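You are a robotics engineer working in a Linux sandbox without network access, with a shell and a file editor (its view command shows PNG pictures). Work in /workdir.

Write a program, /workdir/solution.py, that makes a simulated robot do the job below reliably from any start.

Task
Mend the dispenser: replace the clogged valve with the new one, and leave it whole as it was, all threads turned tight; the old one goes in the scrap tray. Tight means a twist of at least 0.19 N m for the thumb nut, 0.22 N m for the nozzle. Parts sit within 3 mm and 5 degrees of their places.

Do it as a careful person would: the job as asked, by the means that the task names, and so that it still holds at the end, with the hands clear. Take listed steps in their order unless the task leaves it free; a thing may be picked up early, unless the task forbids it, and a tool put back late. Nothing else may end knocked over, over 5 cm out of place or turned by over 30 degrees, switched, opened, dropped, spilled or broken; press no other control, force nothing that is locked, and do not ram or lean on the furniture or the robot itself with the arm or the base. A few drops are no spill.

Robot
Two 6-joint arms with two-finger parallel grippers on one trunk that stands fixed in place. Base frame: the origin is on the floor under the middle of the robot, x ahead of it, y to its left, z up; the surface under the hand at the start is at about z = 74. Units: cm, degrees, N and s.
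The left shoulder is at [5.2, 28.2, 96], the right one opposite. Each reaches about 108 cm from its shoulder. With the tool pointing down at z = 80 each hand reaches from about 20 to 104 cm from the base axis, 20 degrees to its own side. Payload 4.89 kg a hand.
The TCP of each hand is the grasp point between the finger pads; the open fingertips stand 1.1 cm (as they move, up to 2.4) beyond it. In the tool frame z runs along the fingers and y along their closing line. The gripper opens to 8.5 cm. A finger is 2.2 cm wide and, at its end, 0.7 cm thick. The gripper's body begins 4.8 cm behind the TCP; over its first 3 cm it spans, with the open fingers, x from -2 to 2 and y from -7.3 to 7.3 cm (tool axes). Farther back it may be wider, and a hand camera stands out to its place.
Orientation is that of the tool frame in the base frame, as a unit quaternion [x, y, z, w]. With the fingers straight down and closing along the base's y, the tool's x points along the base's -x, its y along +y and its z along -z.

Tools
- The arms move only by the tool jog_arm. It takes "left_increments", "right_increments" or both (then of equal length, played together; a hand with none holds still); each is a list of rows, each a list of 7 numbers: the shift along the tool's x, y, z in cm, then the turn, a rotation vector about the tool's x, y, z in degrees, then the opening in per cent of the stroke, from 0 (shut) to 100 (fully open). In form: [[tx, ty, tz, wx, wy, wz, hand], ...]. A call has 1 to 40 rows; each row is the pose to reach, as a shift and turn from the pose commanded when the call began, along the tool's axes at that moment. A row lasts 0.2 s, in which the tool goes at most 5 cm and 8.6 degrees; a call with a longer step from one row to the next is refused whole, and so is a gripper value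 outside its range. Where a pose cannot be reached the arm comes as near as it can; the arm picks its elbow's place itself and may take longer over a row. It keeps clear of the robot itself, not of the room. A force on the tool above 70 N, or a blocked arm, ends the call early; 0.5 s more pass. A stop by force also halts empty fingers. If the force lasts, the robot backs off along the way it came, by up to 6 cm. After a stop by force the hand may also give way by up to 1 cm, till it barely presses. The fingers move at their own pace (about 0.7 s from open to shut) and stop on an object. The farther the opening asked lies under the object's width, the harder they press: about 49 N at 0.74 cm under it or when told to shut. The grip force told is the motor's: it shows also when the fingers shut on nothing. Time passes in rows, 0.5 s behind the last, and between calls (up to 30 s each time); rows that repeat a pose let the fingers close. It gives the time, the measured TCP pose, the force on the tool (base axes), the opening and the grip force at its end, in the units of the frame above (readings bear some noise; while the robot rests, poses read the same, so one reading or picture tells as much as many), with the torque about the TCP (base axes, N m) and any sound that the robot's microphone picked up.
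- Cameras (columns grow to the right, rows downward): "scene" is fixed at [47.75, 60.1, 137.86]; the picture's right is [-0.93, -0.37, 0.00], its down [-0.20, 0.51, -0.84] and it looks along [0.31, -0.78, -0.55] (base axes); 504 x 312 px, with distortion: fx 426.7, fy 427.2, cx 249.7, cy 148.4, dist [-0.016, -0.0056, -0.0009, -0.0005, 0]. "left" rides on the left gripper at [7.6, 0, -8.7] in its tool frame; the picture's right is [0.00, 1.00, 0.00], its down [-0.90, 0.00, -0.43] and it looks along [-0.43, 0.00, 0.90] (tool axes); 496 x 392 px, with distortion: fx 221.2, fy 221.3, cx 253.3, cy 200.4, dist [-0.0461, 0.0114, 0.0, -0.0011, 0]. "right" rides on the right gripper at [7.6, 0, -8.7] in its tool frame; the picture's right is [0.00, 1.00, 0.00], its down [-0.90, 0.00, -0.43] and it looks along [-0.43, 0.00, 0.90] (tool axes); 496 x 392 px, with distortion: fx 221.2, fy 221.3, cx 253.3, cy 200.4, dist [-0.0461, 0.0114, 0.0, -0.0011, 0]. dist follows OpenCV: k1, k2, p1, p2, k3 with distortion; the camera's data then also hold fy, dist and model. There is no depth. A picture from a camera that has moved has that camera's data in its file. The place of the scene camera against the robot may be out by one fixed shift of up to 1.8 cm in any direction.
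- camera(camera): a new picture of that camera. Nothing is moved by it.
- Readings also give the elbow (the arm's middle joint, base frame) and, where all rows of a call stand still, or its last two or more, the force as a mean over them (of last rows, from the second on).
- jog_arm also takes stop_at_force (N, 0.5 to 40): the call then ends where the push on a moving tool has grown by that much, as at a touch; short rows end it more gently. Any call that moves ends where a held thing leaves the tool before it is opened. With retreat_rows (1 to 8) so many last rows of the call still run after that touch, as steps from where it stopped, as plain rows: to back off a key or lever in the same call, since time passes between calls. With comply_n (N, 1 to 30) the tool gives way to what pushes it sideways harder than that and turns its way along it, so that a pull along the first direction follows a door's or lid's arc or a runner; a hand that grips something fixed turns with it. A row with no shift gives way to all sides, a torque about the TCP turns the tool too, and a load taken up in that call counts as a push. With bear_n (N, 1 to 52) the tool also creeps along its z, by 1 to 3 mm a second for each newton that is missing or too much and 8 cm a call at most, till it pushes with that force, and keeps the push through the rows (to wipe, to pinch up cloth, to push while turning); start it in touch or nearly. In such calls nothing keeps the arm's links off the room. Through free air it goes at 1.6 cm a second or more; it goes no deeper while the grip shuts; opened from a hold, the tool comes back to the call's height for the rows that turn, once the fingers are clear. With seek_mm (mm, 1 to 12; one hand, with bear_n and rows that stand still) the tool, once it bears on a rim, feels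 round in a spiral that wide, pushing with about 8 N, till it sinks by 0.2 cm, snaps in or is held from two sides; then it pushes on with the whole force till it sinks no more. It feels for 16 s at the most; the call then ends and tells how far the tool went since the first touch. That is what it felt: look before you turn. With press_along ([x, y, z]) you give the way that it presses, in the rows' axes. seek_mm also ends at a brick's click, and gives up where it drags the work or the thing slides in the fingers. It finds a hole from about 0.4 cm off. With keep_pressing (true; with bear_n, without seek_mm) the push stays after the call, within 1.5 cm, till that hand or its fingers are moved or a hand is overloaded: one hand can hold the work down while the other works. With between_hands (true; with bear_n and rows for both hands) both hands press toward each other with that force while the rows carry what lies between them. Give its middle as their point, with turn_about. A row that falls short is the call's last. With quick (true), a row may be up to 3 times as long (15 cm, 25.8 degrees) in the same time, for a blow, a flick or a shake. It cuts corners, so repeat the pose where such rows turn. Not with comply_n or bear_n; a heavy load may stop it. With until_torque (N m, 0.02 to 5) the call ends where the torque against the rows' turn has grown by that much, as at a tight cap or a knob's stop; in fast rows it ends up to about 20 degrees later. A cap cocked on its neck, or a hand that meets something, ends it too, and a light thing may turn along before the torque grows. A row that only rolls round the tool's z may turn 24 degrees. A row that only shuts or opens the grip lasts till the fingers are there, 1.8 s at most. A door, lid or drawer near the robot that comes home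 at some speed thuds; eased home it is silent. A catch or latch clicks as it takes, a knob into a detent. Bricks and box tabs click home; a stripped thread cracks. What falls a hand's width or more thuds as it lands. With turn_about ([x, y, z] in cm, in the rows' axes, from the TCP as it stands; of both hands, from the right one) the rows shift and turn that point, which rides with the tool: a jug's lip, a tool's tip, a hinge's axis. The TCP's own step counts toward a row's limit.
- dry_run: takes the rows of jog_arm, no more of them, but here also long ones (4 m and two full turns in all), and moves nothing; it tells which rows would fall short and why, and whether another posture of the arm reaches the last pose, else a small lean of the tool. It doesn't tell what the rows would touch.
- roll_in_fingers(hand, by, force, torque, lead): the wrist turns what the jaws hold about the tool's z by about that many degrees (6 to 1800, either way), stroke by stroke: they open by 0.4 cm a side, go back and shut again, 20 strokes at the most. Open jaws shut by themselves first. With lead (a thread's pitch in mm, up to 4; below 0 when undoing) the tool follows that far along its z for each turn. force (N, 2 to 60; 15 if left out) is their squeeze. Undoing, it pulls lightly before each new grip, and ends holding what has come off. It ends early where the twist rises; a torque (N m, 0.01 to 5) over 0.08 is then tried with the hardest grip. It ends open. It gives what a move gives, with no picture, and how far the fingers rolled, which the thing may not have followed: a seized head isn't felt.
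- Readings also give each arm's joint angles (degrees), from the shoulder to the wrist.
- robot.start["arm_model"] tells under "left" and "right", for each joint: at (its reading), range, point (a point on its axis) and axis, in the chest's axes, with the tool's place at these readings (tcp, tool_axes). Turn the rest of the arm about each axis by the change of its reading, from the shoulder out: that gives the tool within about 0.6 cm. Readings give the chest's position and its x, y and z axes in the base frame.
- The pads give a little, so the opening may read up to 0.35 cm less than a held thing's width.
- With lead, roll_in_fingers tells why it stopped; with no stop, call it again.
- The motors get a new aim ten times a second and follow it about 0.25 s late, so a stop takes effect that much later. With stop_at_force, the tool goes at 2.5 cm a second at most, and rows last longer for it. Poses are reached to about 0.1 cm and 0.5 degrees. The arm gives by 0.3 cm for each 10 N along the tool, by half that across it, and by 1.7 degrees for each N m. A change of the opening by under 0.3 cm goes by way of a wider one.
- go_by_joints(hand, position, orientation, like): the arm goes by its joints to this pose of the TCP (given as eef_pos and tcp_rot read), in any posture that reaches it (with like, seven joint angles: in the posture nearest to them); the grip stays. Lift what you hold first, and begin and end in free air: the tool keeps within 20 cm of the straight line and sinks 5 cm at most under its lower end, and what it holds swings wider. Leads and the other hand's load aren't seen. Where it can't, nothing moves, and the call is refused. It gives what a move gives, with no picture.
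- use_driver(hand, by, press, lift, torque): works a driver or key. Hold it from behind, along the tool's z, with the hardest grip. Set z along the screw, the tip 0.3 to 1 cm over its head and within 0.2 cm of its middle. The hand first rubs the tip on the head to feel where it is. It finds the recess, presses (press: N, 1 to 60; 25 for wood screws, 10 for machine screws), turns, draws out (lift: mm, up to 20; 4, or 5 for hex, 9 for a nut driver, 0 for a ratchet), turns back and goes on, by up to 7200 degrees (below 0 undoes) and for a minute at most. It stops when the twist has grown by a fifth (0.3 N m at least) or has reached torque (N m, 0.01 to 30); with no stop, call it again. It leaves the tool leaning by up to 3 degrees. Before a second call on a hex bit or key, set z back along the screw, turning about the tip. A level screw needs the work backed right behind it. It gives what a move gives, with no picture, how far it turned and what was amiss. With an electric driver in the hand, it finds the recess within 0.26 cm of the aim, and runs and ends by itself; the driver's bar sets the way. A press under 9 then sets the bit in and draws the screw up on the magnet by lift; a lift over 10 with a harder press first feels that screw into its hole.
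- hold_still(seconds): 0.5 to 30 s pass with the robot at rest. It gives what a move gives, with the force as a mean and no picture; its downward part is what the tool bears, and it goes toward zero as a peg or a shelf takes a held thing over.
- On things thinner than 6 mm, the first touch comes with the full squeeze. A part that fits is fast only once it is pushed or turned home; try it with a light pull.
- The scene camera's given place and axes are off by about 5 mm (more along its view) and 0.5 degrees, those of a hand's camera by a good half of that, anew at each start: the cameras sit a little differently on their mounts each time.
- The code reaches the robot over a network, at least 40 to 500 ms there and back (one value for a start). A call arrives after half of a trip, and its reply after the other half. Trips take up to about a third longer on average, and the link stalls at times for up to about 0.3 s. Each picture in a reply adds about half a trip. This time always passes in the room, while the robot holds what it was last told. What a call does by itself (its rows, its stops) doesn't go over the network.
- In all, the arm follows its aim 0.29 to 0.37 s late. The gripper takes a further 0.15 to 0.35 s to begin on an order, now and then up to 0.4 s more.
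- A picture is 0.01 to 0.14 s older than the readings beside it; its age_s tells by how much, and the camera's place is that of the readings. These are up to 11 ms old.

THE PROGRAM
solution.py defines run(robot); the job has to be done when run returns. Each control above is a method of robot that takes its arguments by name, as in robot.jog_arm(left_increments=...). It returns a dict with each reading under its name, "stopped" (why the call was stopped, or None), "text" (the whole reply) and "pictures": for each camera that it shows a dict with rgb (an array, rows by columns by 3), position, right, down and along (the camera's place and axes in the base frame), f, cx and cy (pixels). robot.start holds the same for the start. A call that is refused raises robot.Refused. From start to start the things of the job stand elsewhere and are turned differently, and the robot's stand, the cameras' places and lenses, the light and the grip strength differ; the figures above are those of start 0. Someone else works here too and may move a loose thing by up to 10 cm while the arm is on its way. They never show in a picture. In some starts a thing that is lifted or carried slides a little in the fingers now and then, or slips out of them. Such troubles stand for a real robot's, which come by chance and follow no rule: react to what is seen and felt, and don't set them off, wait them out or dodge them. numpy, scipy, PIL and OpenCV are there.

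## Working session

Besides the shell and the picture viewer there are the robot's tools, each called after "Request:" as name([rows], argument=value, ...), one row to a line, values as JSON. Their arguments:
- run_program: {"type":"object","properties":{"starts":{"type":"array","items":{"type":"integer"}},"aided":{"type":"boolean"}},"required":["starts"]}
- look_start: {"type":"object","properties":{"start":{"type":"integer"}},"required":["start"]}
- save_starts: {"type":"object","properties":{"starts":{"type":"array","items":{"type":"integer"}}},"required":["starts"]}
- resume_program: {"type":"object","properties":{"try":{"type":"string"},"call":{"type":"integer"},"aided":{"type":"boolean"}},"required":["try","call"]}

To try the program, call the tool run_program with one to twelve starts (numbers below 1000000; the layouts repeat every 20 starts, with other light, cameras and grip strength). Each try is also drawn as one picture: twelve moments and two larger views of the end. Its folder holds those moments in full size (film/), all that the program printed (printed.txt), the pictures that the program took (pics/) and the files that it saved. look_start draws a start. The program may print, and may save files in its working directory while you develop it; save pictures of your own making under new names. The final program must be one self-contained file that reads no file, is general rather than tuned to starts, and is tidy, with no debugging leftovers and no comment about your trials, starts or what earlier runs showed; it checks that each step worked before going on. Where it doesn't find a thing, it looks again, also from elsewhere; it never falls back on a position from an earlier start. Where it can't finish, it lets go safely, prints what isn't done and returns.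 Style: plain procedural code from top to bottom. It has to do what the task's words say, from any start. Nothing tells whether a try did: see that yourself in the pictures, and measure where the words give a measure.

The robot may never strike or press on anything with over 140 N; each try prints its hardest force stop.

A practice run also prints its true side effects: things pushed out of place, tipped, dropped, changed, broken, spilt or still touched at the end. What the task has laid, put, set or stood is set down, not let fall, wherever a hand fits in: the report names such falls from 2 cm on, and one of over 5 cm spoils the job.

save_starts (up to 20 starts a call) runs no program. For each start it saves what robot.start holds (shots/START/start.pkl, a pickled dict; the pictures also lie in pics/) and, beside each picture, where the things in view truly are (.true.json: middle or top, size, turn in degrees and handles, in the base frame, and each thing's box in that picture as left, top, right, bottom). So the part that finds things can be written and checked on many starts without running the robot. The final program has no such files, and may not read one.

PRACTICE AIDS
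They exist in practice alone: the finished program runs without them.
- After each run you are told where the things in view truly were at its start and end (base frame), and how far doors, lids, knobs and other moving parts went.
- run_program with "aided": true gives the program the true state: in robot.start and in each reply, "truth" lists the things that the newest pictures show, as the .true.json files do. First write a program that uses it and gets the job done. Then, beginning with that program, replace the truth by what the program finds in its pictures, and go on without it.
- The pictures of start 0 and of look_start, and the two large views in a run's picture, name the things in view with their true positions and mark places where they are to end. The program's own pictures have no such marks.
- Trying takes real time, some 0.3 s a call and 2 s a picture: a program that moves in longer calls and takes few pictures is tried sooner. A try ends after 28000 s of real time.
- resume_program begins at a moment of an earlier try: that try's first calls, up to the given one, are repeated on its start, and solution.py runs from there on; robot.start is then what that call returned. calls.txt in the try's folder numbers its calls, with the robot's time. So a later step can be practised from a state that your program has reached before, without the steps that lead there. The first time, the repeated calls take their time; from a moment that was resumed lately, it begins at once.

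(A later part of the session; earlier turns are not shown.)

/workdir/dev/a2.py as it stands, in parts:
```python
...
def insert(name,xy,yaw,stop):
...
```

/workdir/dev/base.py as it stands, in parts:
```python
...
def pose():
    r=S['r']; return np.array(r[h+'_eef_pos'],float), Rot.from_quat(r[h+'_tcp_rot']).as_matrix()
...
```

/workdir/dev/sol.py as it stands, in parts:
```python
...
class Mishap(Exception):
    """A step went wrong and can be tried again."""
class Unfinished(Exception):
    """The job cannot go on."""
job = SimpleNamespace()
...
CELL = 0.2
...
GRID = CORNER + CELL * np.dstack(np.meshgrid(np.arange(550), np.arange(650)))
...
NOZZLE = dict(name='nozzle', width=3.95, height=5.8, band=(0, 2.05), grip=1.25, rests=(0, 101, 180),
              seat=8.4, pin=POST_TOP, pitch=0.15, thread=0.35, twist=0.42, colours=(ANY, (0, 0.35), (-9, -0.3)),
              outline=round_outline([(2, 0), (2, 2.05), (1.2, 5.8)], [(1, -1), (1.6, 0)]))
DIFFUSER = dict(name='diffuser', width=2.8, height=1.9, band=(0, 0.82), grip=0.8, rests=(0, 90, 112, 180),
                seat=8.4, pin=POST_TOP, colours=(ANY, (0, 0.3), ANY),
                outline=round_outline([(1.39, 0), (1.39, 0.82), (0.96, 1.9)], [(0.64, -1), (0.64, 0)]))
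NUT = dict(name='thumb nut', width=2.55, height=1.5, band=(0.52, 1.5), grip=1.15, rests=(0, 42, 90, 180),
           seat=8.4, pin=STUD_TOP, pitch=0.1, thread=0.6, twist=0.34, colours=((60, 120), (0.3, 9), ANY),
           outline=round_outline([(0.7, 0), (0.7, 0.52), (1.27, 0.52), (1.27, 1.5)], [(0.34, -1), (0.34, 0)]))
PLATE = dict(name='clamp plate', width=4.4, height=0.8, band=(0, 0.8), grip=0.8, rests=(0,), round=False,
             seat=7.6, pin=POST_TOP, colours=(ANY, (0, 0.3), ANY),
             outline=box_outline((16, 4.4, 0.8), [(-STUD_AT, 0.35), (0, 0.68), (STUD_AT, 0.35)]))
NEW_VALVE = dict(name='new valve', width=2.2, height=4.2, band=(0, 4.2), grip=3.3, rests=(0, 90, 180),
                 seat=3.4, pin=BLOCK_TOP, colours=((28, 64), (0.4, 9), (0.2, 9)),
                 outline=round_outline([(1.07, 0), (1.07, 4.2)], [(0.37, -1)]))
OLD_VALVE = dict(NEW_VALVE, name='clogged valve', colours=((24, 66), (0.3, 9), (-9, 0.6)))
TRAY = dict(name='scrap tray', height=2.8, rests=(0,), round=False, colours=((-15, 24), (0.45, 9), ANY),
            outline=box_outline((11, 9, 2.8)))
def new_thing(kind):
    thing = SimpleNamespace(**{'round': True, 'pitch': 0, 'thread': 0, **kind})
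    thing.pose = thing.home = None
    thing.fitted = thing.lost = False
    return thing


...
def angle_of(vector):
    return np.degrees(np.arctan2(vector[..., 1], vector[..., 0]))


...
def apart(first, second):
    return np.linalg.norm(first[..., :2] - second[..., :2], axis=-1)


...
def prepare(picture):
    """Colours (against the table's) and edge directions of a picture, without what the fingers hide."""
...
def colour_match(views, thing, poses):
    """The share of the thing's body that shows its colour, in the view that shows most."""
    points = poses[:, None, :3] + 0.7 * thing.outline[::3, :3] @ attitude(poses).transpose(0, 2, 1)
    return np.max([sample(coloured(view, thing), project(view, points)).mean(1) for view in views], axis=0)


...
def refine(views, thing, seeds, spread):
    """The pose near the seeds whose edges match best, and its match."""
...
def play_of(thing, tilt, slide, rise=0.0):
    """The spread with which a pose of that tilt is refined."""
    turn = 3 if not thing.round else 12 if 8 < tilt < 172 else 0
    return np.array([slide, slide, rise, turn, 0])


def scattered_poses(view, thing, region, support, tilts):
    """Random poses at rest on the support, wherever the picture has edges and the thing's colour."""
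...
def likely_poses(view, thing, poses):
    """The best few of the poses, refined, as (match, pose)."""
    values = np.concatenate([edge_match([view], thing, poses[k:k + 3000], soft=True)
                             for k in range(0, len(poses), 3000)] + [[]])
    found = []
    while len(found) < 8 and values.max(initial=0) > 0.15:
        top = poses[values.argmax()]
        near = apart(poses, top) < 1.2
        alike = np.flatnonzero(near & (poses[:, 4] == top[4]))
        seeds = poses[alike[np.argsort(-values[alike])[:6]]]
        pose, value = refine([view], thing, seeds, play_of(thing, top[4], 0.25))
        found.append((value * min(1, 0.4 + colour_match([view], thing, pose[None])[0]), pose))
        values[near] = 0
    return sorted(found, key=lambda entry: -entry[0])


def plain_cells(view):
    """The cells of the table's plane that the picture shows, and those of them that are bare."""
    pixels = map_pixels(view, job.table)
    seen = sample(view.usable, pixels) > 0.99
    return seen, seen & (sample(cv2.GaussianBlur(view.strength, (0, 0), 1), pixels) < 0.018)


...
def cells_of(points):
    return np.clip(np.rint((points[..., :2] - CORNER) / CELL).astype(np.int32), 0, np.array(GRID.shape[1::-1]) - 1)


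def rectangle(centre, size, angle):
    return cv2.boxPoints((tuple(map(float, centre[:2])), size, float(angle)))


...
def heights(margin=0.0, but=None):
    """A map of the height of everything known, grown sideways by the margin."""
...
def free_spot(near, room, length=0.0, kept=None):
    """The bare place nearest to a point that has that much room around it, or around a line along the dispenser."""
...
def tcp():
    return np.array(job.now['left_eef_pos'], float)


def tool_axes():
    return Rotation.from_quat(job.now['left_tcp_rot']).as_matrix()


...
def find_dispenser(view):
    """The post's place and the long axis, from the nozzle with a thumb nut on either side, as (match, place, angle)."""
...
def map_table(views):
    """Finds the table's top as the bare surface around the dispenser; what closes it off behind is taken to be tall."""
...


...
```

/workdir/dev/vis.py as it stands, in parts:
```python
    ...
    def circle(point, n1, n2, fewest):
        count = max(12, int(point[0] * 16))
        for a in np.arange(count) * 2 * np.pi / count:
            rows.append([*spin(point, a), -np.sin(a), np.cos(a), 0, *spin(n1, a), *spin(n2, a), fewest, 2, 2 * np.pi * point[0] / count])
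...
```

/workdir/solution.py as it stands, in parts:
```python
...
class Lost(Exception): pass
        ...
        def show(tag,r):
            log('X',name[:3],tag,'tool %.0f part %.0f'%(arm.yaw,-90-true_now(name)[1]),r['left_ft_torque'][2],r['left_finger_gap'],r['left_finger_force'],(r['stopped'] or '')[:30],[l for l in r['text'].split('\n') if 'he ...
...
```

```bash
    for yaw in (job.heading - 90, job.heading - 45, job.heading - 135):
        view = peer(np.array([*job.centre, top]), yaw, 11)
        first, second = (np.median(sample(view.redness, project(view, np.column_stack([on_axis(at) + ring, [top] * 12]))))
                         for at in (-SOCKET_AT, SOCKET_AT))
        if abs(first - second) > 0.25:
            return SOCKET_AT * np.sign(second - first)
    raise Unfinished('the clogged valve could not be told from the water valve')


# ---------------------------------------------------------------- threads

def roll_limit(way):
    """The yaw at which the wrist's roll ends: way 1 undoes a thread, -1 does it up."""
    return 166 * way - job.now['left_joint angles'][0]


def rolled(yaw, z, pace=23):
    """Aims that roll the hand on the spot to that yaw and height."""
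    goal = np.array([*job.aim[:2], z, yaw, 0])
    return list(np.linspace(job.aim, goal, int(np.ceil(abs(yaw - job.aim[3]) / pace + 0.01)) + 1)[1:])


def regrip(part, yaw, z, squeeze):
    """Lets go of a part that is on its thread, rolls to that yaw and takes hold again."""
    way = rolled(yaw, z)
    aims = [job.aim] * 2 + way + way[-1:] * 4
    play(aims, [part.width + 1] * (len(aims) - 2) + [max(0, part.width - squeeze)] * 2)


def turn(part, yaw, pace=23, **options):
    """Turns the part along its thread to that yaw, and tells if the torque stopped it."""
    return play(rolled(yaw, job.aim[2] + part.pitch * (yaw - job.aim[3]) / 360, pace), **options)


def comes_free():
    """Tells by a light pull whether the part is off its thread."""
    z = tcp()[2]
    play([job.aim + 0.15 * UP] + [job.aim + 0.3 * UP] * 4)
    return job.now['left_wrist_force'][2] > -3 and tcp()[2] - z > 0.15


def unscrew(part):
    z = job.aim[2]
    end = z + home_pose(part, part.thread - 0.05)[2] - part.pose[2]
    for stroke in range(12):
        if comes_free():
            set_fingers(0)
            return
        regrip(part, roll_limit(-1), min(z + 0.92 * stroke * part.pitch, end), 0.8 if stroke else OPEN)
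        turn(part, roll_limit(1))
    raise Mishap('it does not come off its thread')


def start_thread(part):
    """Turns the held part back, then forward with a light push, until a pull shows that the thread has taken."""
    z = job.aim[2]
    for attempt in range(3):
        play(rolled(roll_limit(1), z))
        play(rolled(job.aim[3], z - 0.1 * (attempt + 1)))
        turn(part, roll_limit(-1), until_torque=0.15)
        play(rolled(job.aim[3], z - 0.1 - part.pitch))
        if not comes_free():
            return
    raise Mishap('its thread does not take')


def tighten(part, z):
    """Runs the part down with a light grip, then turns it slowly with the hardest grip until it has its twist."""
    for _ in range(12):
        regrip(part, roll_limit(1), z, 0.6)
        if turn(part, roll_limit(-1), until_torque=0.1):
            for _ in range(2):
                regrip(part, max(job.aim[3], roll_limit(-1) + 60), z, OPEN)
                if turn(part, job.aim[3] - 59, 1.5, until_torque=part.twist):
                    return
    raise Mishap('it does not get tight')


# ---------------------------------------------------------------- picking and placing

def choose_grip(part, yaw):
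    """The best grip that has room: its aim, the span between the fingers, their opening and the lean to set it down with.

    A part that has toppled is best taken so that leaning the hand stands it up again. Where there is no room
    for a proper grip, any grip will do to take the part to a bare place first.
    """
    azimuth, tilt = part.pose[3:]
    frame, leans = attitude(part.pose), np.arange(-30, 31, 5)
    centre = part.pose[:3]
    point = centre + frame[:, 2] * (part.grip - part.height / 2)
    top = max((centre + frame[:, 2] * (height - part.height / 2))[2] for height in part.band)
    around, along = yaw + np.arange(0, 360, 15), [azimuth, azimuth + 180]
    if not part.round:
        ways = [(point + shift * frame[:, 0], part.width, along, leans, False, 25 * abs(shift)) for shift in (0, 3, -3, 6, -6)]
    elif is_upright(part):
        ways = [(point, part.width, around, leans, False, 0)]
    else:
        lying = tilt < 172
        ways = [(point, part.width, around if not lying else along, leans, False, 100)]
        if lying:
            ways.append((centre, part.height, [azimuth + 90, azimuth - 90], leans, False, 150))
        if part is not job.old_valve:
            ways.append((point, part.width, around if not lying else along[1:], (-30, -25, -20, -15), True, 0))
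    grips = []
    for point, span, yaws, leans, righting, cost in ways:
        aims = aims_at(point, [0, 0, tip_length(span) - 0.85], yaws, leans)
        costs = cost + abs(aims[:, 4] + 20 * righting) + abs(aims[:, 3] - yaw) / 30
        spare = top + point[2] - centre[2] - (frame[2, 2] * (part.grip - part.height / 2) if span == part.width else 0)
        spare = min(spare - 0.3 - (point[2] - 0.85), 1.2)
        for slack, extra in ((1.6, 0), (0.7, 20)):
            total, aim = roomiest(aims, costs + extra, hand_points(span + slack, span), spare, part)
            if aim is not None:
                lean = min(70, aim[4] + tilt) if righting else aim[4]
                if not part.round:
                    lean -= tilt * np.cos(np.radians(aim[3] - azimuth))
                grips.append((total, SimpleNamespace(aim=aim, span=span, opening=span + slack, lean=lean, proper=cost == 0)))
    if not grips:
        raise Mishap('there is no room to take hold of it')
    return min(grips, key=lambda grip: grip[0])[1]


def pick(part):
    """Takes the part from where it is, off its thread and pin if it is on them."""
    on_pin = is_on_pin(part)
    yaw = job.aim[3] if part.pitch or part.name == 'diffuser' else job.heading - 180
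    grip = choose_grip(part, yaw)
    if not part.fitted:
        travel(grip.aim + 7 * UP, OPEN)
        view = look()
        if not on_pin and not confirm(part, view):
            raise Mishap('it is not where it was')
        if on_pin:
            part.pose[:2] = part.home
        grip = choose_grip(part, grip.aim[3])
    travel(grip.aim, grip.opening)
    if feel(grip.aim[2], 5, 0.45):
        raise Mishap('the fingers met something')
    set_fingers(0)
    if abs(job.now['left_finger_gap'] - grip.span) > 0.35:
        set_fingers(grip.opening)
        raise Mishap('the fingers did not close on it')
    part.fitted = False
    part.span, part.lean = grip.span, grip.lean
    part.offset = (part.pose[:3] - grip.aim[:3]) @ tool_frame(grip.aim)
    part.body = (surface(part, part.pose) - grip.aim[:3]) @ tool_frame(grip.aim)
    part.steady = is_upright(part)
    part.ready = part is job.old_valve or part.steady and grip.proper and abs(grip.lean) < (16 if part is job.new_valve else 3)
    if on_pin and part.pitch:
        unscrew(part)
    job.held = part
    if on_pin and feel(job.table + part.pin + 0.3 + part.offset[2] + part.height / 2, 10, 0.45):
        let_go()
        raise Mishap('it does not come off its pin')


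def lower_and_release(part, aim):
    """Carries the part over the aim, lowers it until it is borne, and opens the fingers."""
    travel(aim + 2 * UP)
    if not feel(aim[2] - 1.5, 3) or tcp()[2] > aim[2] + 1:
        raise Mishap('it did not meet its support where it should')
    place = tcp() + tool_axes() @ part.offset
    part.pose = np.array([*place[:2], job.table + part.height / 2, job.aim[3], 0])
    let_go()


def set_aside(part):
    """Sets the held part down on a bare place, upright if the grip allows."""
    here, steep = tcp(), abs(part.lean) > 35
    plate = rectangle(job.plate_spot, (17, 5.5), job.heading) if job.plate.fitted else None
    for room in (5.5, 8, 11) if part.steady else (8, 11):
        spot = free_spot(here, room, 0 if part.round else 12, plate)
        yaws = job.aim[3] + np.arange(0, 360, 15) if part.round else [job.heading, job.heading + 180]
        if steep:
            yaws = bearing(spot) + np.array([90, 70, 110, 50, -90, -70, -110, -50])
        aims = aims_at(np.array([*spot, job.table]), part.offset, yaws, [part.lean])
        points = np.vstack([hand_points(part.span), hand_points(part.span + 1.2)])
        if len(aims):
            aims[:, 2] = lowest(np.full(GRID.shape[:2], job.table), aims, points)
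        aim = roomiest(aims, abs(aims[:, 3] - (yaws[0] if steep else job.aim[3])) / 30, points, 0.15)[1]
        if aim is not None:
            lower_and_release(part, aim)
            part.lost = not part.steady or not confirm(part, peer(part.pose[:3], job.aim[3], 14))
            return
    raise Unfinished(f'there is no room to set the {part.name} down')


def scrap(part):
    """Sets the held valve down in the tray, where the tray is seen to be now."""
    if not confirm(job.tray, peer(job.tray.pose[:3], bearing(job.tray.pose), 17)):
        set_aside(part)
        search(job.tray)
        return
    floor = np.array([*job.tray.pose[:2], job.table + 0.4])
    aims = aims_at(floor, part.offset, job.aim[3] + np.arange(0, 360, 15), part.lean + np.arange(-25, 26, 5))
    points = np.vstack([hand_points(part.span), hand_points(part.span + 1.2)])
    if len(aims):
        aims[:, 2] = lowest(np.full(GRID.shape[:2], floor[2]), aims, points)
    aim = roomiest(aims, abs(aims[:, 3] - job.aim[3]) / 30 + abs(aims[:, 4] - part.lean), points, 0.15)[1]
    if aim is None:
        raise Unfinished('the scrap tray is out of reach')
    lower_and_release(part, aim)
    part.lost = True


def fit(part):
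    """Puts the held part onto its pin or into its socket, and tightens it if it has a thread."""
    goal = home_pose(part, part.thread)
    across = [job.heading - 180, job.heading]
    yaws = job.aim[3] + np.arange(0, 360, 15) if part.seat == NUT['seat'] else across
    aims = aims_at(goal, part.offset, yaws, [part.lean if part is job.new_valve else 0])
    if not len(aims):
        part.ready = False
        return
    aim = aims[abs(aims[:, 3] - job.aim[3]).argmin()]
    travel(aim)
    for attempt in range(4):
        if not feel(aim[2] - 1, 5):
            raise Mishap('it did not meet its seat')
        if tcp()[2] < aim[2] + (0.75 if attempt or not part.pitch else 0.45):
            break
        play([job.aim] * 2, bear_n=6, seek_mm=4)
        play([job.aim + 0.2 * UP])
    else:
        raise Mishap('it does not go onto its place')
    part.pose = goal
    if part.pitch:
        start_thread(part)
        job.held = None
        tighten(part, aim[2] - part.thread + 0.15)
    job.held = None
    set_fingers(part.span + 1.2)
    part.pose = home_pose(part)
    part.fitted = is_seated(part)
    part.lost = not part.fitted


def is_aside(part):
    return is_upright(part) and part.pose[2] - part.height / 2 < job.table + 0.3 and apart(part.pose, job.centre) > 6


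def is_scrapped(part):
    inside = (part.pose[:3] - job.tray.pose[:3]) @ attitude(job.tray.pose)
    return bool(np.all(abs(inside) < [4.8, 3.8, 1.6]))


def is_fitted(part):
    return part.fitted


def bring(part, place, arrived):
    """Picks and places the part until it is seen to have arrived, and finds it again whenever it gets away."""
    trouble, misses = 'it would not stay', []
    for _ in range(20):
        try:
            if job.held:
                set_aside(part)
            elif part.lost:
                search(part, ruled_out=[pose for pose in misses if sum(apart(pose, other) < 1 for other in misses) > 2])
            elif arrived(part):
                return
            else:
                pick(part)
                if part.ready:
                    place(part)
        except Mishap as mishap:
            trouble = mishap
            if not job.held:
                misses += [] if part.pose is None else [part.pose]
                part.lost, part.fitted = True, False
                job.now = job.robot.hold_still(seconds=1.5)
    raise Unfinished(f'the {part.name} could not be handled: {trouble}')


# ---------------------------------------------------------------- the job

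def begin(robot):
    vars(job).clear()
    job.robot, job.now, job.held, job.gap = robot, robot.start, None, OPEN
    job.aim, job.frame = measured_aim(), tool_axes()
    joints = np.array(robot.start['arm_model']['left']['point']) @ robot.start['chest axes'] + robot.start['chest position']
    job.base, job.shoulder = joints[:2]
    job.table, job.mount, job.shift, job.cast, job.centre = 74.0, np.zeros(6), np.zeros(3), None, None
    job.bare, job.backdrop = np.zeros(GRID.shape[:2], bool), np.zeros(GRID.shape[:2], np.float32)
    job.parts = [new_thing(kind) for kind in (NOZZLE, DIFFUSER, NUT, NUT, PLATE, OLD_VALVE, NEW_VALVE)]
    job.plate, job.old_valve, job.new_valve = job.parts[4:]
    job.tray, job.kept_valves = new_thing(TRAY), []


def clear_right_arm():
    start = job.robot.start
    shift = (np.array([42, -58, 115]) - start['right_eef_pos']) @ Rotation.from_quat(start['right_tcp_rot']).as_matrix()
    shares = np.linspace(0, 1, int(np.linalg.norm(shift) / 3) + 2)[1:]
    job.now = job.robot.jog_arm(right_increments=[[*map(float, shift * share), 0, 0, 0, 100] for share in shares])


def note_dispenser():
    for part, at in zip(job.parts, (0, 0, STUD_AT, -STUD_AT, 0)):
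        part.home, part.fitted = on_axis(at), True
        part.pose = home_pose(part)
    job.kept_valves = [on_axis(at) for at in (-SOCKET_AT, SOCKET_AT)]


def take_stock():
    clear_right_arm()
    views = survey()
    map_table(views)
    note_dispenser()
    touch_table()
    calibrate()
    note_dispenser()
    search(job.tray, views)
    search(job.new_valve, views)
    job.plate_spot = free_spot(job.centre, 5.5, 12)


def take_apart():
    for part in job.parts[:5]:
        bring(part, set_aside, is_aside)


def scrap_old_valve():
    at = find_clogged_socket()
    job.old_valve.home = job.new_valve.home = on_axis(at)
    job.old_valve.pose, job.old_valve.fitted = home_pose(job.old_valve), True
    job.kept_valves = [on_axis(-at)]
    if not confirm(job.tray, peer(job.tray.pose[:3], bearing(job.tray.pose), 17)):
        search(job.tray)
    bring(job.old_valve, scrap, is_scrapped)


def put_together():
    for part in [job.new_valve, *job.parts[4::-1]]:
        bring(part, fit, is_fitted)


def withdraw():
    """Sets down what the hand still holds, and lifts the open hand clear."""
    if job.held:
        try:
            set_aside(job.held)
        except (Mishap, Unfinished, job.robot.Refused):
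            if job.held:
                feel(job.table, 3)
                let_go()
    glide([np.array([*job.aim[:2], max(job.aim[2], job.table + 24), *job.aim[3:]])])
    set_fingers(OPEN)


def run(robot):
    begin(robot)
    steps = [(take_stock, 'finding the things'), (take_apart, 'taking the dispenser apart'),
             (scrap_old_valve, 'putting the clogged valve in the scrap tray'),
             (put_together, 'fitting the new valve and putting the dispenser together')]
    try:
        while steps:
            steps[0][0]()
            steps.pop(0)
        print('The valve is replaced, and the dispenser is whole and tight.')
    except (Mishap, Unfinished, robot.Refused) as trouble:
        print(f'Stopped, since {trouble}. Not done: {"; ".join(text for _, text in steps)}.')
    try:
        withdraw()
    except (Mishap, robot.Refused) as trouble:
        print(f'The hand could not be lifted clear: {trouble}.')
E
python3 -c "
import sys; sys.path.insert(0,'dev'); import sol
for k in (sol.NOZZLE,sol.NUT,sol.DIFFUSER,sol.PLATE,sol.NEW_VALVE,sol.TRAY): print(k['name'],k['outline'].shape)"; wc -l dev/sol.py; grep -h -m3 -A0 'not a' /dev/null; sed -n 1,12p runs/014_start1/calls.txt | cut -c1-200
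```

```text
nozzle (284, 15)
thumb nut (148, 15)
diffuser (163, 15)
clamp plate (160, 15)
new valve (166, 15)
scrap tray (108, 15)
1098 dev/sol.py
1 3.4 s jog_arm
2 6.0 s jog_arm
3 6.0 s camera
4 8.5 s jog_arm
5 8.6 s camera
6 10.8 s jog_arm
7 10.9 s camera
8 13.2 s jog_arm
9 13.2 s camera
10 15.6 s jog_arm
11 15.7 s camera
12 19.7 s jog_arm
```

```bash
cd /workdir; cat > dev/off.py <<'E'
import sys,pickle,glob,time; sys.path.insert(0,'dev')
from sol import *
import sol
np.set_printoptions(suppress=True,precision=2,linewidth=200)
START=pickle.load(open('shots/0/start.pkl','rb'))
def fresh(d=None):
    begin(SimpleNamespace(start=START))
    if d:
        M=pickle.load(open('dev/mounts.pkl','rb'))[d]; job.mount,job.cast,job.shift=M[0][:6],M[1],M[2]
def load(f,held=None):
    D=pickle.load(open(f,'rb')); job.held=held; v=prepare(D['pic']); job.held=None; v.truth=D['truth']; v.tcp=D['tcp']; v.axes=D['axes']; v.f=f
    seen,plain=plain_cells(v); job.bare[seen]=plain[seen]; return v
def tr(v,name): return [t for t in v.truth if t['name']==name]
def mapimg():
    h=heights()-job.table
    im=np.dstack([job.bare*120+40*(job.inland>0)]*3).astype(np.uint8)
    im[h>0]=cv2.applyColorMap((h*9).clip(0,255).astype(np.uint8),cv2.COLORMAP_JET)[h>0]
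    return im
def turn(im): return np.ascontiguousarray(im.transpose(1,0,2)[::-1,::-1])
def sheet(ims,cols,out='/tmp/m.png'):
    ims=list(ims)
    while len(ims)%cols: ims.append(ims[0]*0)
    cv2.imwrite(out,np.vstack([np.hstack(ims[i:i+cols]) for i in range(0,len(ims),cols)]))
E
cat > dev/o1.py <<'E'
from off import *
ims=[]
for d in sorted(glob.glob('runs/014_start*')):
    fresh(); t0=time.time()
    vs=[load(d+'/s003_survey.pkl'),load(d+'/s005_disp.pkl')]
    D=np.array(tr(vs[0],'nozzle')[0]['centre'][:2]); out=[find_dispenser(v) for v in vs]
    b=max(out,key=lambda e:e[0]); job.centre,job.heading=b[1:]
    t1=time.time(); map_table(vs); note_dispenser()
    s='%s disp %s err %s head %.1f t%.1f'%(d[-7:],[round(o[0],2) for o in out],job.centre-D,job.heading,t1-t0)
    for th in (job.tray,job.new_valve):
        T=[t for v in vs for t in tr(v,th.name)]; t1=time.time()
        for v in vs:
            region=(job.inland>0)&(job.backdrop<4)&(apart(GRID,job.centre)<37)
            L=likely_poses(v,th,scattered_poses(v,th,region,heights(but=th),th.rests))[:2]
            s+=' | %s '%th.name[:3]+' '.join('%.2f(%.1f t%d)'%(val,np.linalg.norm(p[:3]-T[0]['centre']),p[4]) for val,p in L)
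        s+=' t%.1f'%(time.time()-t1)
        th.pose=np.array([*T[0]['centre'],T[0]['yaw'],0])
    print(s)
    job.plate_spot=free_spot(job.centre,5.5,12); im=mapimg()
    k=rectangle(job.plate_spot,(17,5.5),job.heading); cv2.polylines(im,[cells_of(k)],True,(255,255,255))
    for p in job.parts[:4]:
        sp=free_spot(p.pose,5.5,0,k); p.pose=np.array([*sp,job.table+p.height/2,0,0]); cv2.circle(im,tuple(cells_of(sp).tolist()),int(p.width/2/CELL),(0,255,255),-1)
    ims.append(cv2.resize(turn(im),None,fx=.7,fy=.7))
sheet(ims,4)
E
PYTHONPATH=dev python3 dev/o1.py
```

```text
Traceback (most recent call last):
  File "/workdir/dev/o1.py", line 1, in <module>
    from off import *
  File "/workdir/dev/off.py", line 2, in <module>
    from sol import *
  File "/workdir/dev/sol.py", line 8, in <module>
    import cv2
ModuleNotFoundError: No module named 'cv2'
```

View /tmp/m.png

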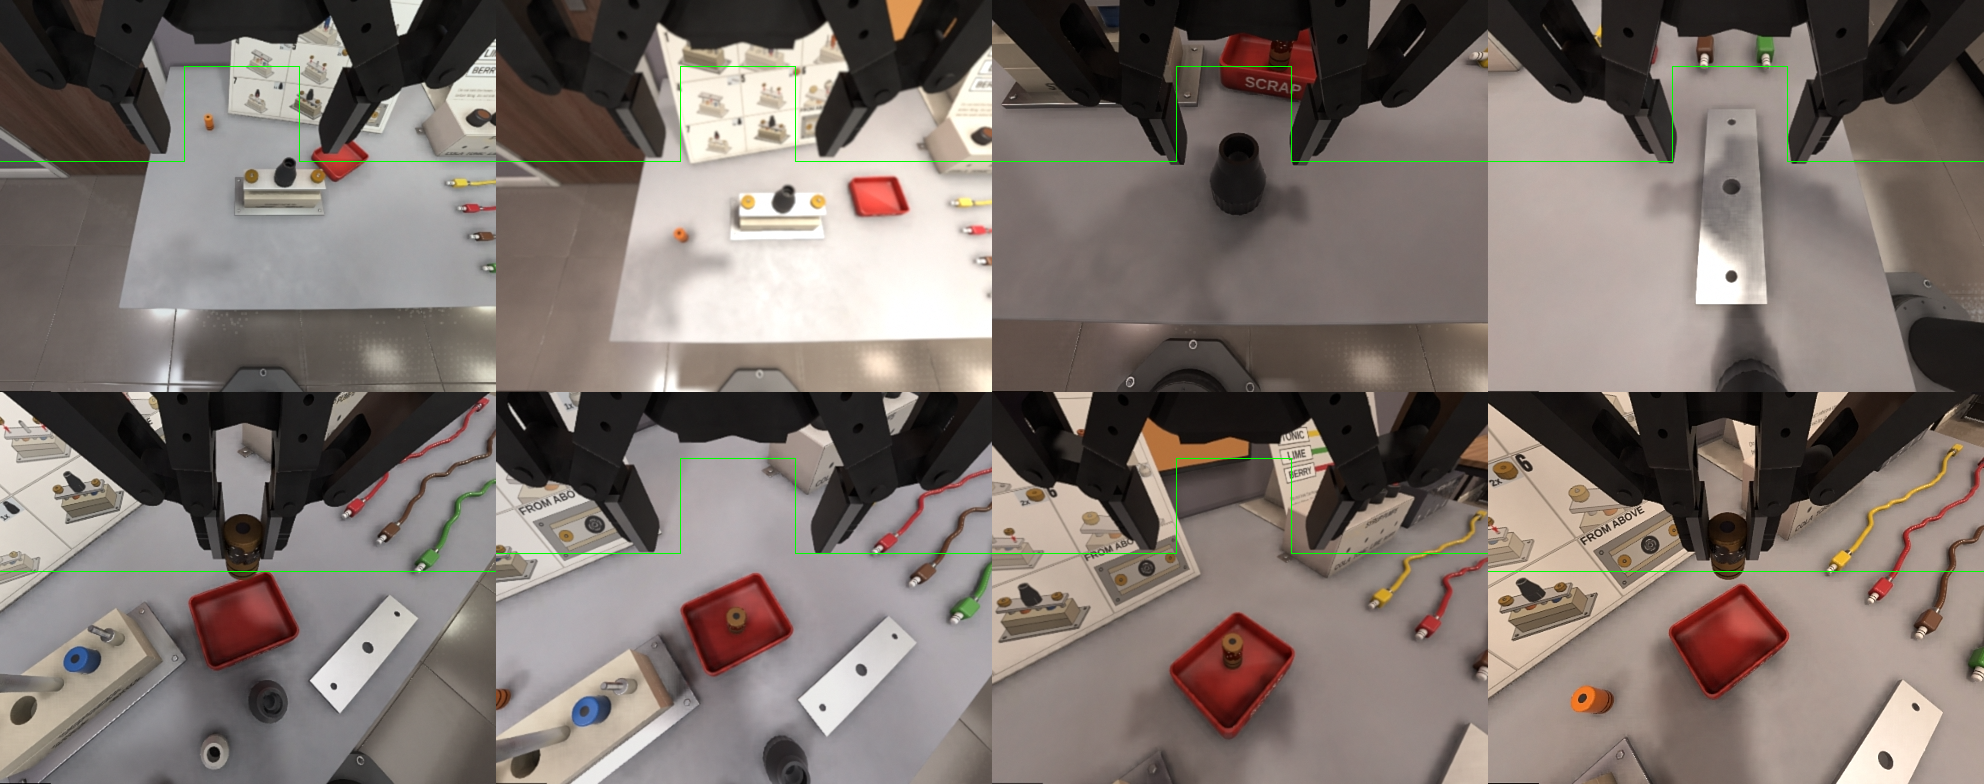

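```bash
cd /workdir; python3 dev/o1.py
```

```text
_start0 disp [1.14, 1.31] err [ 0.26 -0.23] head 90.0 t3.4 | scr 0.59(0.6 t0) 0.49(0.9 t0) | scr 1.14(0.3 t0) 1.14(0.3 t0) t1.4 | new 1.09(0.4 t180) 1.09(1.7 t90) | new  t0.6
_start1 disp [1.32, 1.33] err [-0.09 -0.15] head 89.6 t2.6 | scr 0.94(0.8 t0) 0.84(0.6 t0) | scr 1.03(0.4 t0) 1.03(0.4 t0) t1.4 | new 1.19(0.2 t180) 1.09(0.3 t180) | new 1.34(0.0 t180) 0.96(0.3 t180) t0.9
start10 disp [1.26, 1.28] err [-0.09 -0.12] head 90.0 t2.5 | scr 0.26(2.3 t0) 0.23(3.9 t0) | scr 1.01(0.4 t0) 1.00(0.4 t0) t1.3 | new 1.16(0.5 t180) 1.12(0.6 t180) | new 1.28(0.3 t180) 1.17(0.4 t180) t1.2
start11 disp [1.1, 1.16] err [-0.34 -0.13] head 90.0 t3.0 | scr 0.98(0.5 t0) 0.98(0.5 t0) | scr 1.00(0.4 t0) 1.00(0.4 t0) t1.4 | new 1.03(0.4 t180) 0.98(0.5 t180) | new 1.10(0.4 t180) 1.08(0.5 t180) t1.1
start12 disp [1.31, 1.36] err [-0.22 -0.07] head 89.7 t2.8 | scr 1.11(0.6 t0) 1.11(0.6 t0) | scr 1.02(0.5 t0) 1.01(0.5 t0) t1.5 | new 1.16(0.3 t180) 1.15(0.4 t180) | new  t0.7
start13 disp [1.16, 1.37] err [-0.24 -0.08] head 89.6 t2.9 | scr 1.27(0.5 t0) 1.25(0.5 t0) | scr 1.19(0.4 t0) 1.19(0.4 t0) t1.5 | new 1.33(0.3 t180) 0.64(1.2 t90) | new 1.31(0.2 t180) 0.50(1.8 t90) t1.0
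_start2 disp [1.36, 1.34] err [-0.13  0.01] head 89.7 t2.6 | scr 1.18(0.5 t0) 1.18(0.5 t0) | scr 1.13(0.3 t0) 1.04(0.2 t0) t1.4 | new 1.24(0.2 t180) 1.23(0.2 t180) | new 1.34(0.2 t180) 1.31(0.2 t180) t1.1
_start4 disp [1.3, 1.28] err [-0.58  0.19] head 89.3 t2.6 | scr 1.04(0.9 t0) 1.03(1.4 t0) | scr 1.10(1.1 t0) 1.10(1.1 t0) t1.5 | new 1.12(0.5 t180) 1.07(0.7 t0) | new 1.26(0.5 t180) 0.68(1.2 t90) t1.0
_start6 disp [1.45, 1.38] err [-0.43  0.05] head 90.2 t2.9 | scr 1.12(0.4 t0) 1.12(0.4 t0) | scr 1.17(0.3 t0) 1.17(0.3 t0) t1.4 | new 1.25(0.4 t180) 0.93(0.9 t180) | new 1.35(0.4 t180) 1.23(0.5 t180) t1.0
_start7 disp [1.04, 0.69] err [-0.19 -0.1 ] head 90.5 t2.8 | scr 0.98(0.5 t0) 0.97(0.5 t0) | scr 1.02(0.2 t0) 1.02(0.2 t0) t1.4 | new 1.10(0.4 t180) 0.52(1.1 t90) | new 1.15(0.4 t180) 1.15(0.4 t180) t0.6
_start8 disp [1.37, 1.35] err [-0.12 -0.01] head 90.0 t2.7 | scr 1.12(0.1 t0) 1.12(0.1 t0) | scr 1.04(0.4 t0) 1.03(0.2 t0) t1.4 | new 1.25(0.2 t180) 1.23(0.3 t180) | new 1.36(0.2 t180) 1.26(0.4 t180) t1.0
_start9 disp [1.29, 1.32] err [-0.2  -0.19] head 89.8 t2.7 | scr 1.12(0.3 t0) 1.12(0.3 t0) | scr 1.20(0.3 t0) 1.20(0.3 t0) t1.2 | new 1.20(0.3 t180) 0.67(1.1 t90) | new 1.28(0.3 t180) 0.66(1.1 t90) t0.9
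```

View /tmp/m.png

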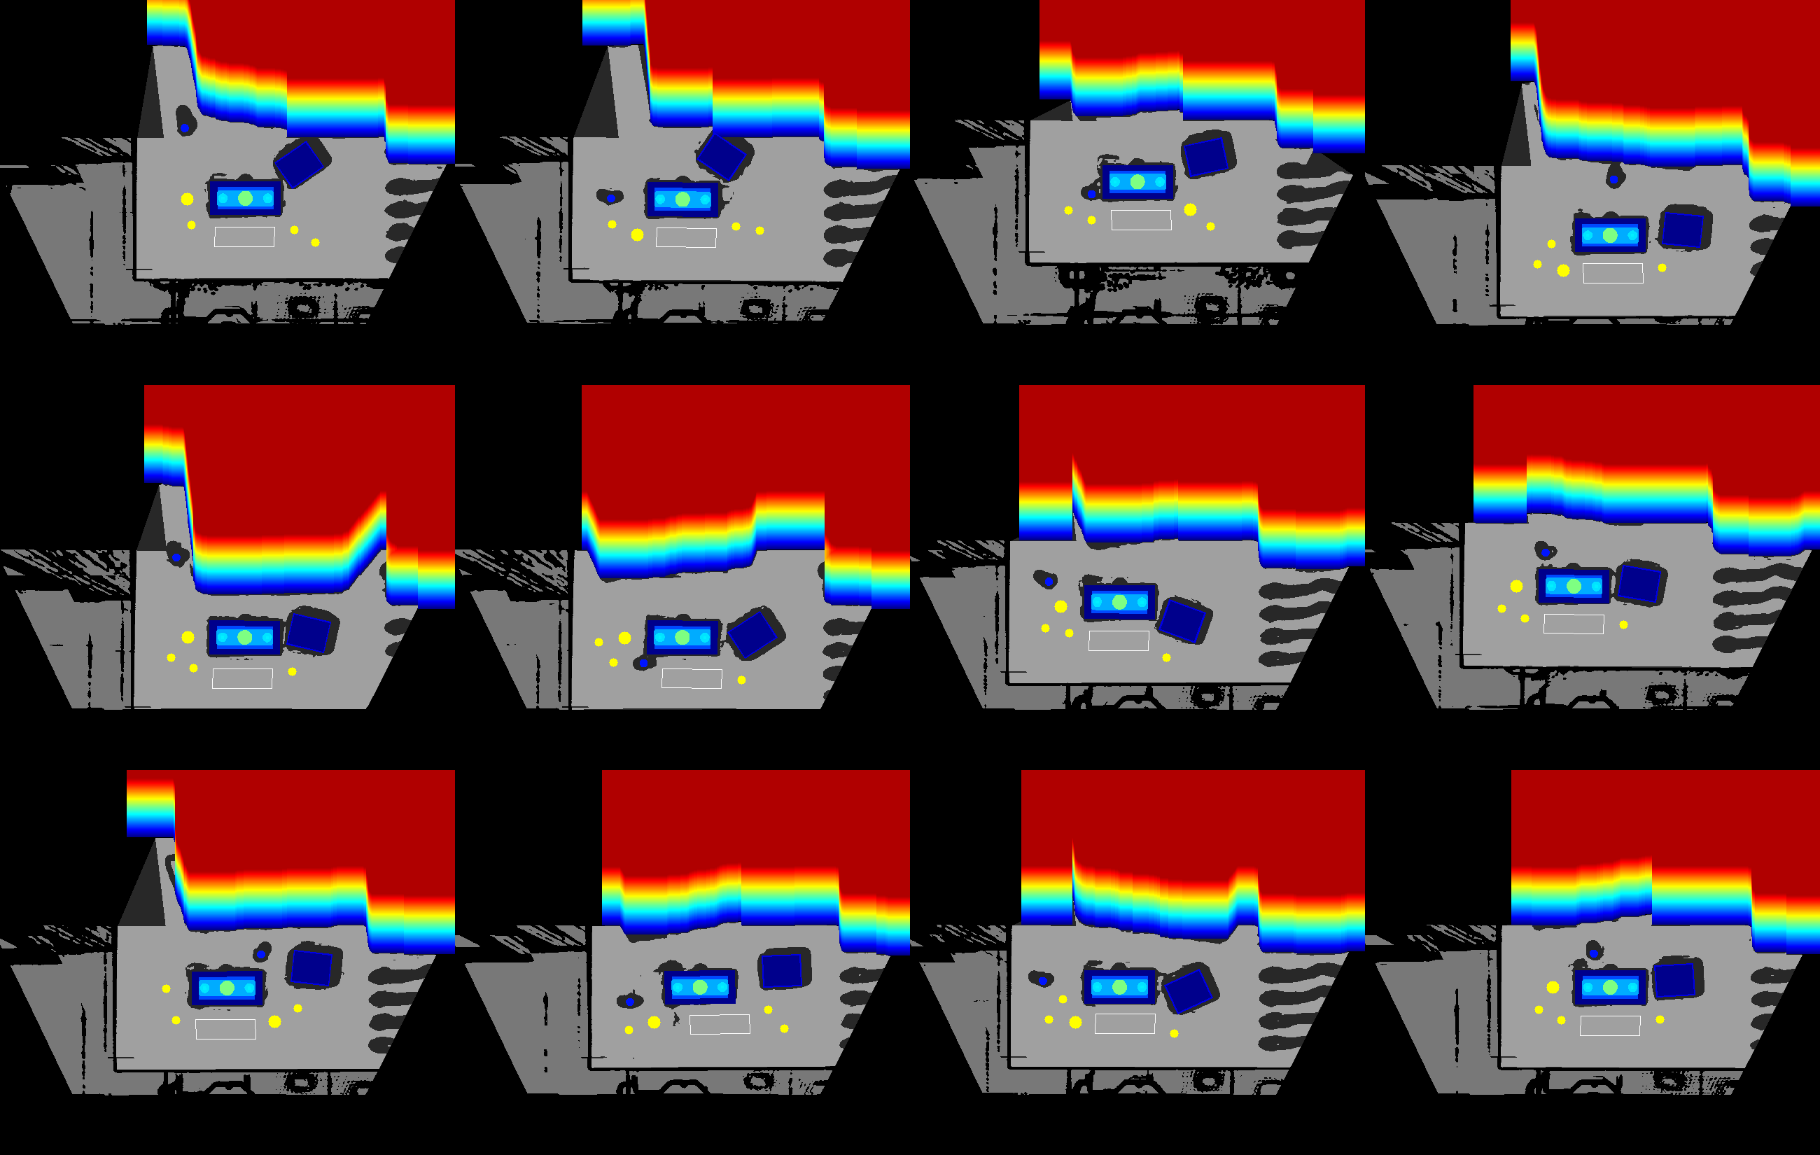

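```bash
cd /workdir; python3 - <<'E'
s=open('dev/sol.py').read()
s=s.replace("grip=3.3, rests=(0, 90, 180)","grip=3.3, rests=(0, 90)")
s=s.replace("""        found.append((value * min(1, 0.4 + colour_match([view], thing, pose[None])[0]), pose))
        values[near] = 0
    return sorted(found, key=lambda entry: -entry[0])
""","""        found.append((value * min(1, 0.4 + colour_match([view], thing, pose[None])[0]), pose))
        values[near] = 0
    found.sort(key=lambda entry: -entry[0])
    return [(value, pose) for k, (value, pose) in enumerate(found) if all(apart(pose, other) > 1.5 for _, other in found[:k])]
""")
s=s.replace("while len(found) < 8 and","while len(found) < 10 and")
open('dev/sol.py','w').write(s)
E
cat > dev/o2.py <<'E'
from off import *
K={'thumbnut':NUT,'diffuser':DIFFUSER,'nozzle':NOZZLE,'newvalve':NEW_VALVE,'clampplate':PLATE}
from collections import defaultdict
R=defaultdict(list)
for d in sorted(glob.glob('runs/014_start*')):
    fresh(d)
    for f in sorted(glob.glob(d+'/s*.pkl')):
        tag=f.split('_')[-1][:-4]
        for pre in ('laid','near','fitted','scrapped','tray'):
            if not tag.startswith(pre): continue
            th=new_thing(OLD_VALVE if pre=='scrapped' else TRAY if pre=='tray' else K[tag[len(pre):]])
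            v=load(f,held=(pre=='tray') or None); T=tr(v,th.name)
            if not T: continue
            t=min(T,key=lambda t:apart(np.array(t['centre']),v.tcp))
            if apart(np.array(t['centre']),v.tcp)>8 or 5<t['tilt']: print('skip',f,t['tilt']); continue
            p0=np.array([*t['centre'],t['yaw'],0.]); p0[2]=round(p0[2]-th.height/2+.0,1)+th.height/2
            if pre=='fitted':
                p0[2]=74+th.seat+th.height/2
                p,val=refine([v],th,p0,np.array([0,0,.5,0,0]))
            else: p,val=refine([v],th,p0,play_of(th,0,.3))
            R[pre,th.name].append((val,colour_match([v],th,p[None])[0],np.linalg.norm(p[:3]-p0[:3])))
for k,a in sorted(R.items()):
    a=np.array(a); print(k,len(a),'val',np.percentile(a[:,0],[0,15,50,100]),'col',np.percentile(a[:,1],[0,15,50,100]),'err',np.percentile(a[:,2],[50,100]))
E
python3 dev/o2.py
cat > dev/wrap.py <<'E'


# ======== practice wrapper
import pickle, sys, time, traceback
np.set_printoptions(suppress=True, precision=2, linewidth=200)
dbg = SimpleNamespace(n=0, truth=[], last={}, t0=time.time())
def log(*a):
    with open('log.txt', 'a') as f: print(*a, file=f)
def where():
    f, names = sys._getframe(2), []
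    while f and f.f_code.co_name != 'run':
        if f.f_code.co_name not in ('play', 'traced', '<listcomp>', '<genexpr>', 'call'): names.append(f.f_code.co_name)
        f = f.f_back
    names = [n for n in names if n not in ('bring', 'take_stock', 'take_apart', 'put_together', 'scrap_old_valve', '_run', 'glide')]
    return '<'.join(names[:3])
def true_of(name, near):
    c = [t for t in dbg.truth if t['name'] == name]
    return min(c, key=lambda t: np.linalg.norm(np.array(t['centre']) - near[:3])) if c else None
def short(t): return t and '%s %s y%s t%s' % (t['name'], t['centre'], t['yaw'], t['tilt'])
class Proxy:
    def __init__(s, r): s.r, s.start, s.Refused = r, r.start, r.Refused
    def __getattr__(s, name):
        def call(**kw):
            r = getattr(s.r, name)(**kw); dbg.n += 1; dbg.truth = r.get('truth', [])
            if name == 'camera':
                state = {k: v for k, v in vars(job).items() if k in ('table', 'mount', 'shift', 'cast', 'centre', 'heading')}
                pickle.dump(dict(pic=r['pictures']['left'], truth=dbg.truth, tcp=tcp(), axes=tool_axes(), held=bool(job.held), state=state, poses=[p.pose for p in job.parts] + [job.tray.pose]),
                            open('s%03d_%s.pkl' % (dbg.n, where().replace('<', '-').replace('_', '')), 'wb'))
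                log(dbg.n, 'PIC', where())
            elif 'left_eef_pos' in r:
                p = np.array(r['left_eef_pos']); a = Rotation.from_quat(r['left_tcp_rot']).as_matrix(); j = r['left_joint angles']; e = ''
                if job.held:
                    t = true_of(job.held.name, p)
                    if t: e = 'INHAND %s t%s' % (a.T @ (np.array(t['centre']) - p) - job.held.offset, t['tilt'])
                extra = [l[:110] for l in r['text'].split('\n') if l and not l.startswith(('left_', 'right_', 't:', 'chest', 'left joints', 'right joints', 'stopped'))]
                log(dbg.n, where(), r['t'], p, 'y%.0f l%.0f j7 %.0f' % (angle_of(a[:, 1]) - 90, np.degrees(np.arctan2(a[2, 0], -a[2, 2])), j[6]), 'F', r['left_wrist_force'], 'g', r['left_finger_gap'],
                    (r['stopped'] or '').replace('stopped in ', 'STOP ').replace('(left hand)', '')[:50], extra or '', e)
            for t in dbg.truth:
                if t['name'] in ('scrap tray', 'leaflet', 'water valve') or 'plug' in t['name']:
                    c = np.array(t['centre'])
                    if t['name'] in dbg.last and np.linalg.norm(c - dbg.last[t['name']]) > .15: log('   MOVED', short(t), dbg.last[t['name']])
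                    dbg.last[t['name']] = c
            return r
        return call
def trace(name, show):
    inner = globals()[name]
    def traced(*a, **k):
        out = inner(*a, **k); text = show(out, *a)
        if text: log('   ' + text)
        return out
    globals()[name] = traced
Mishap.__init__ = lambda s, text: (Exception.__init__(s, text), log('   MISHAP', text))[0]
Unfinished.__init__ = lambda s, text: (Exception.__init__(s, text), log('   UNFINISHED', text))[0]
trace('identify', lambda o, views, th, g: 'IDENT %s %s %.2f | %s' % (th.name, o[0], o[1], short(true_of(th.name, o[0]))))
trace('likely_poses', lambda o, v, th, p: 'LIKELY %s %s' % (th.name, ' '.join('%.2f%s' % (val, q.round(0).astype(int)) for val, q in o[:3])))
trace('confirm', lambda o, th, v: 'CONFIRM %s %s %s | %s' % (o, th.name, th.pose, short(true_of(th.name, th.pose))))
trace('is_seated', lambda o, th: 'SEATED %s %s | %s' % (o, th.name, short(true_of(th.name, th.pose))))
trace('choose_grip', lambda o, th, y: 'GRIP %s %s open %.1f down %.0f %s' % (th.name, o.aim, o.opening, o.lean, o.proper))
trace('calibrate', lambda o: 'CALIB table %.2f mount %s %s D %s %.2f | %s' % (job.table, job.mount[:3], np.degrees(job.mount[3:]), job.centre, job.heading, short(true_of('nozzle', np.r_[job.centre, 85]))))
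trace('tighten', lambda o, th, z: 'TIGHT %s' % short(true_of(th.name, th.pose)))
_run = run
def run(robot):
    try: _run(Proxy(robot))
    except Exception: log('   CRASH', traceback.format_exc()); print(traceback.format_exc()[-600:])
    log('   END real %.0f cpu %.0f' % (time.time() - dbg.t0, time.process_time()))
E
cat > dev/mk.sh <<'E'
#!/bin/bash
cd /workdir; cat dev/sol.py dev/wrap.py "$@" > solution.py; python3 -m py_compile solution.py && echo ok
E
chmod +x dev/mk.sh; dev/mk.sh
```

```text
skip runs/014_start9/s161_nearclampplate.pkl 177
skip runs/014_start9/s169_nearclampplate.pkl 177
skip runs/014_start9/s177_nearclampplate.pkl 177
skip runs/014_start9/s185_nearclampplate.pkl 177
('fitted', 'clamp plate') 10 val [0.67 0.95 1.16 1.33] col [1. 1. 1. 1.] err [0.02 0.11]
('fitted', 'diffuser') 8 val [0.61 0.7  0.78 0.86] col [1. 1. 1. 1.] err [0.07 0.3 ]
('fitted', 'new valve') 10 val [0.99 1.03 1.13 1.3 ] col [0.62 0.66 0.74 0.79] err [0.08 0.26]
('fitted', 'nozzle') 8 val [1.15 1.15 1.22 1.31] col [1. 1. 1. 1.] err [0.06 0.21]
('fitted', 'thumb nut') 17 val [0.94 1.26 1.37 1.53] col [0.71 0.86 0.9  0.93] err [0.05 0.16]
('laid', 'clamp plate') 10 val [1.19 1.68 1.89 2.09] col [1. 1. 1. 1.] err [0.06 0.1 ]
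('laid', 'diffuser') 12 val [0.79 1.06 1.15 1.28] col [1. 1. 1. 1.] err [0.04 0.12]
('laid', 'nozzle') 12 val [1.05 1.17 1.23 1.36] col [1. 1. 1. 1.] err [0.04 0.08]
('laid', 'thumb nut') 24 val [1.05 1.31 1.43 1.54] col [0.98 1.   1.   1.  ] err [0.06 0.12]
('near', 'clamp plate') 12 val [1.34 1.5  1.86 2.14] col [0.8 1.  1.  1. ] err [0.05 0.1 ]
('near', 'diffuser') 8 val [0.94 0.97 1.13 1.24] col [1. 1. 1. 1.] err [0.04 0.09]
('near', 'new valve') 11 val [1.18 1.22 1.28 1.39] col [0.81 0.87 0.89 0.95] err [0.06 0.12]
('near', 'nozzle') 8 val [0.88 0.93 1.01 1.04] col [1. 1. 1. 1.] err [0.06 0.13]
('near', 'thumb nut') 24 val [1.19 1.31 1.4  1.61] col [0.85 0.96 1.   1.  ] err [0.05 0.11]
('scrapped', 'clogged valve') 10 val [1.09 1.22 1.31 1.37] col [0.81 0.84 0.86 0.95] err [0.06 0.08]
('tray', 'scrap tray') 20 val [0.97 1.01 1.08 1.18] col [0.94 1.   1.   1.  ] err [0.14 0.32]
ok
```

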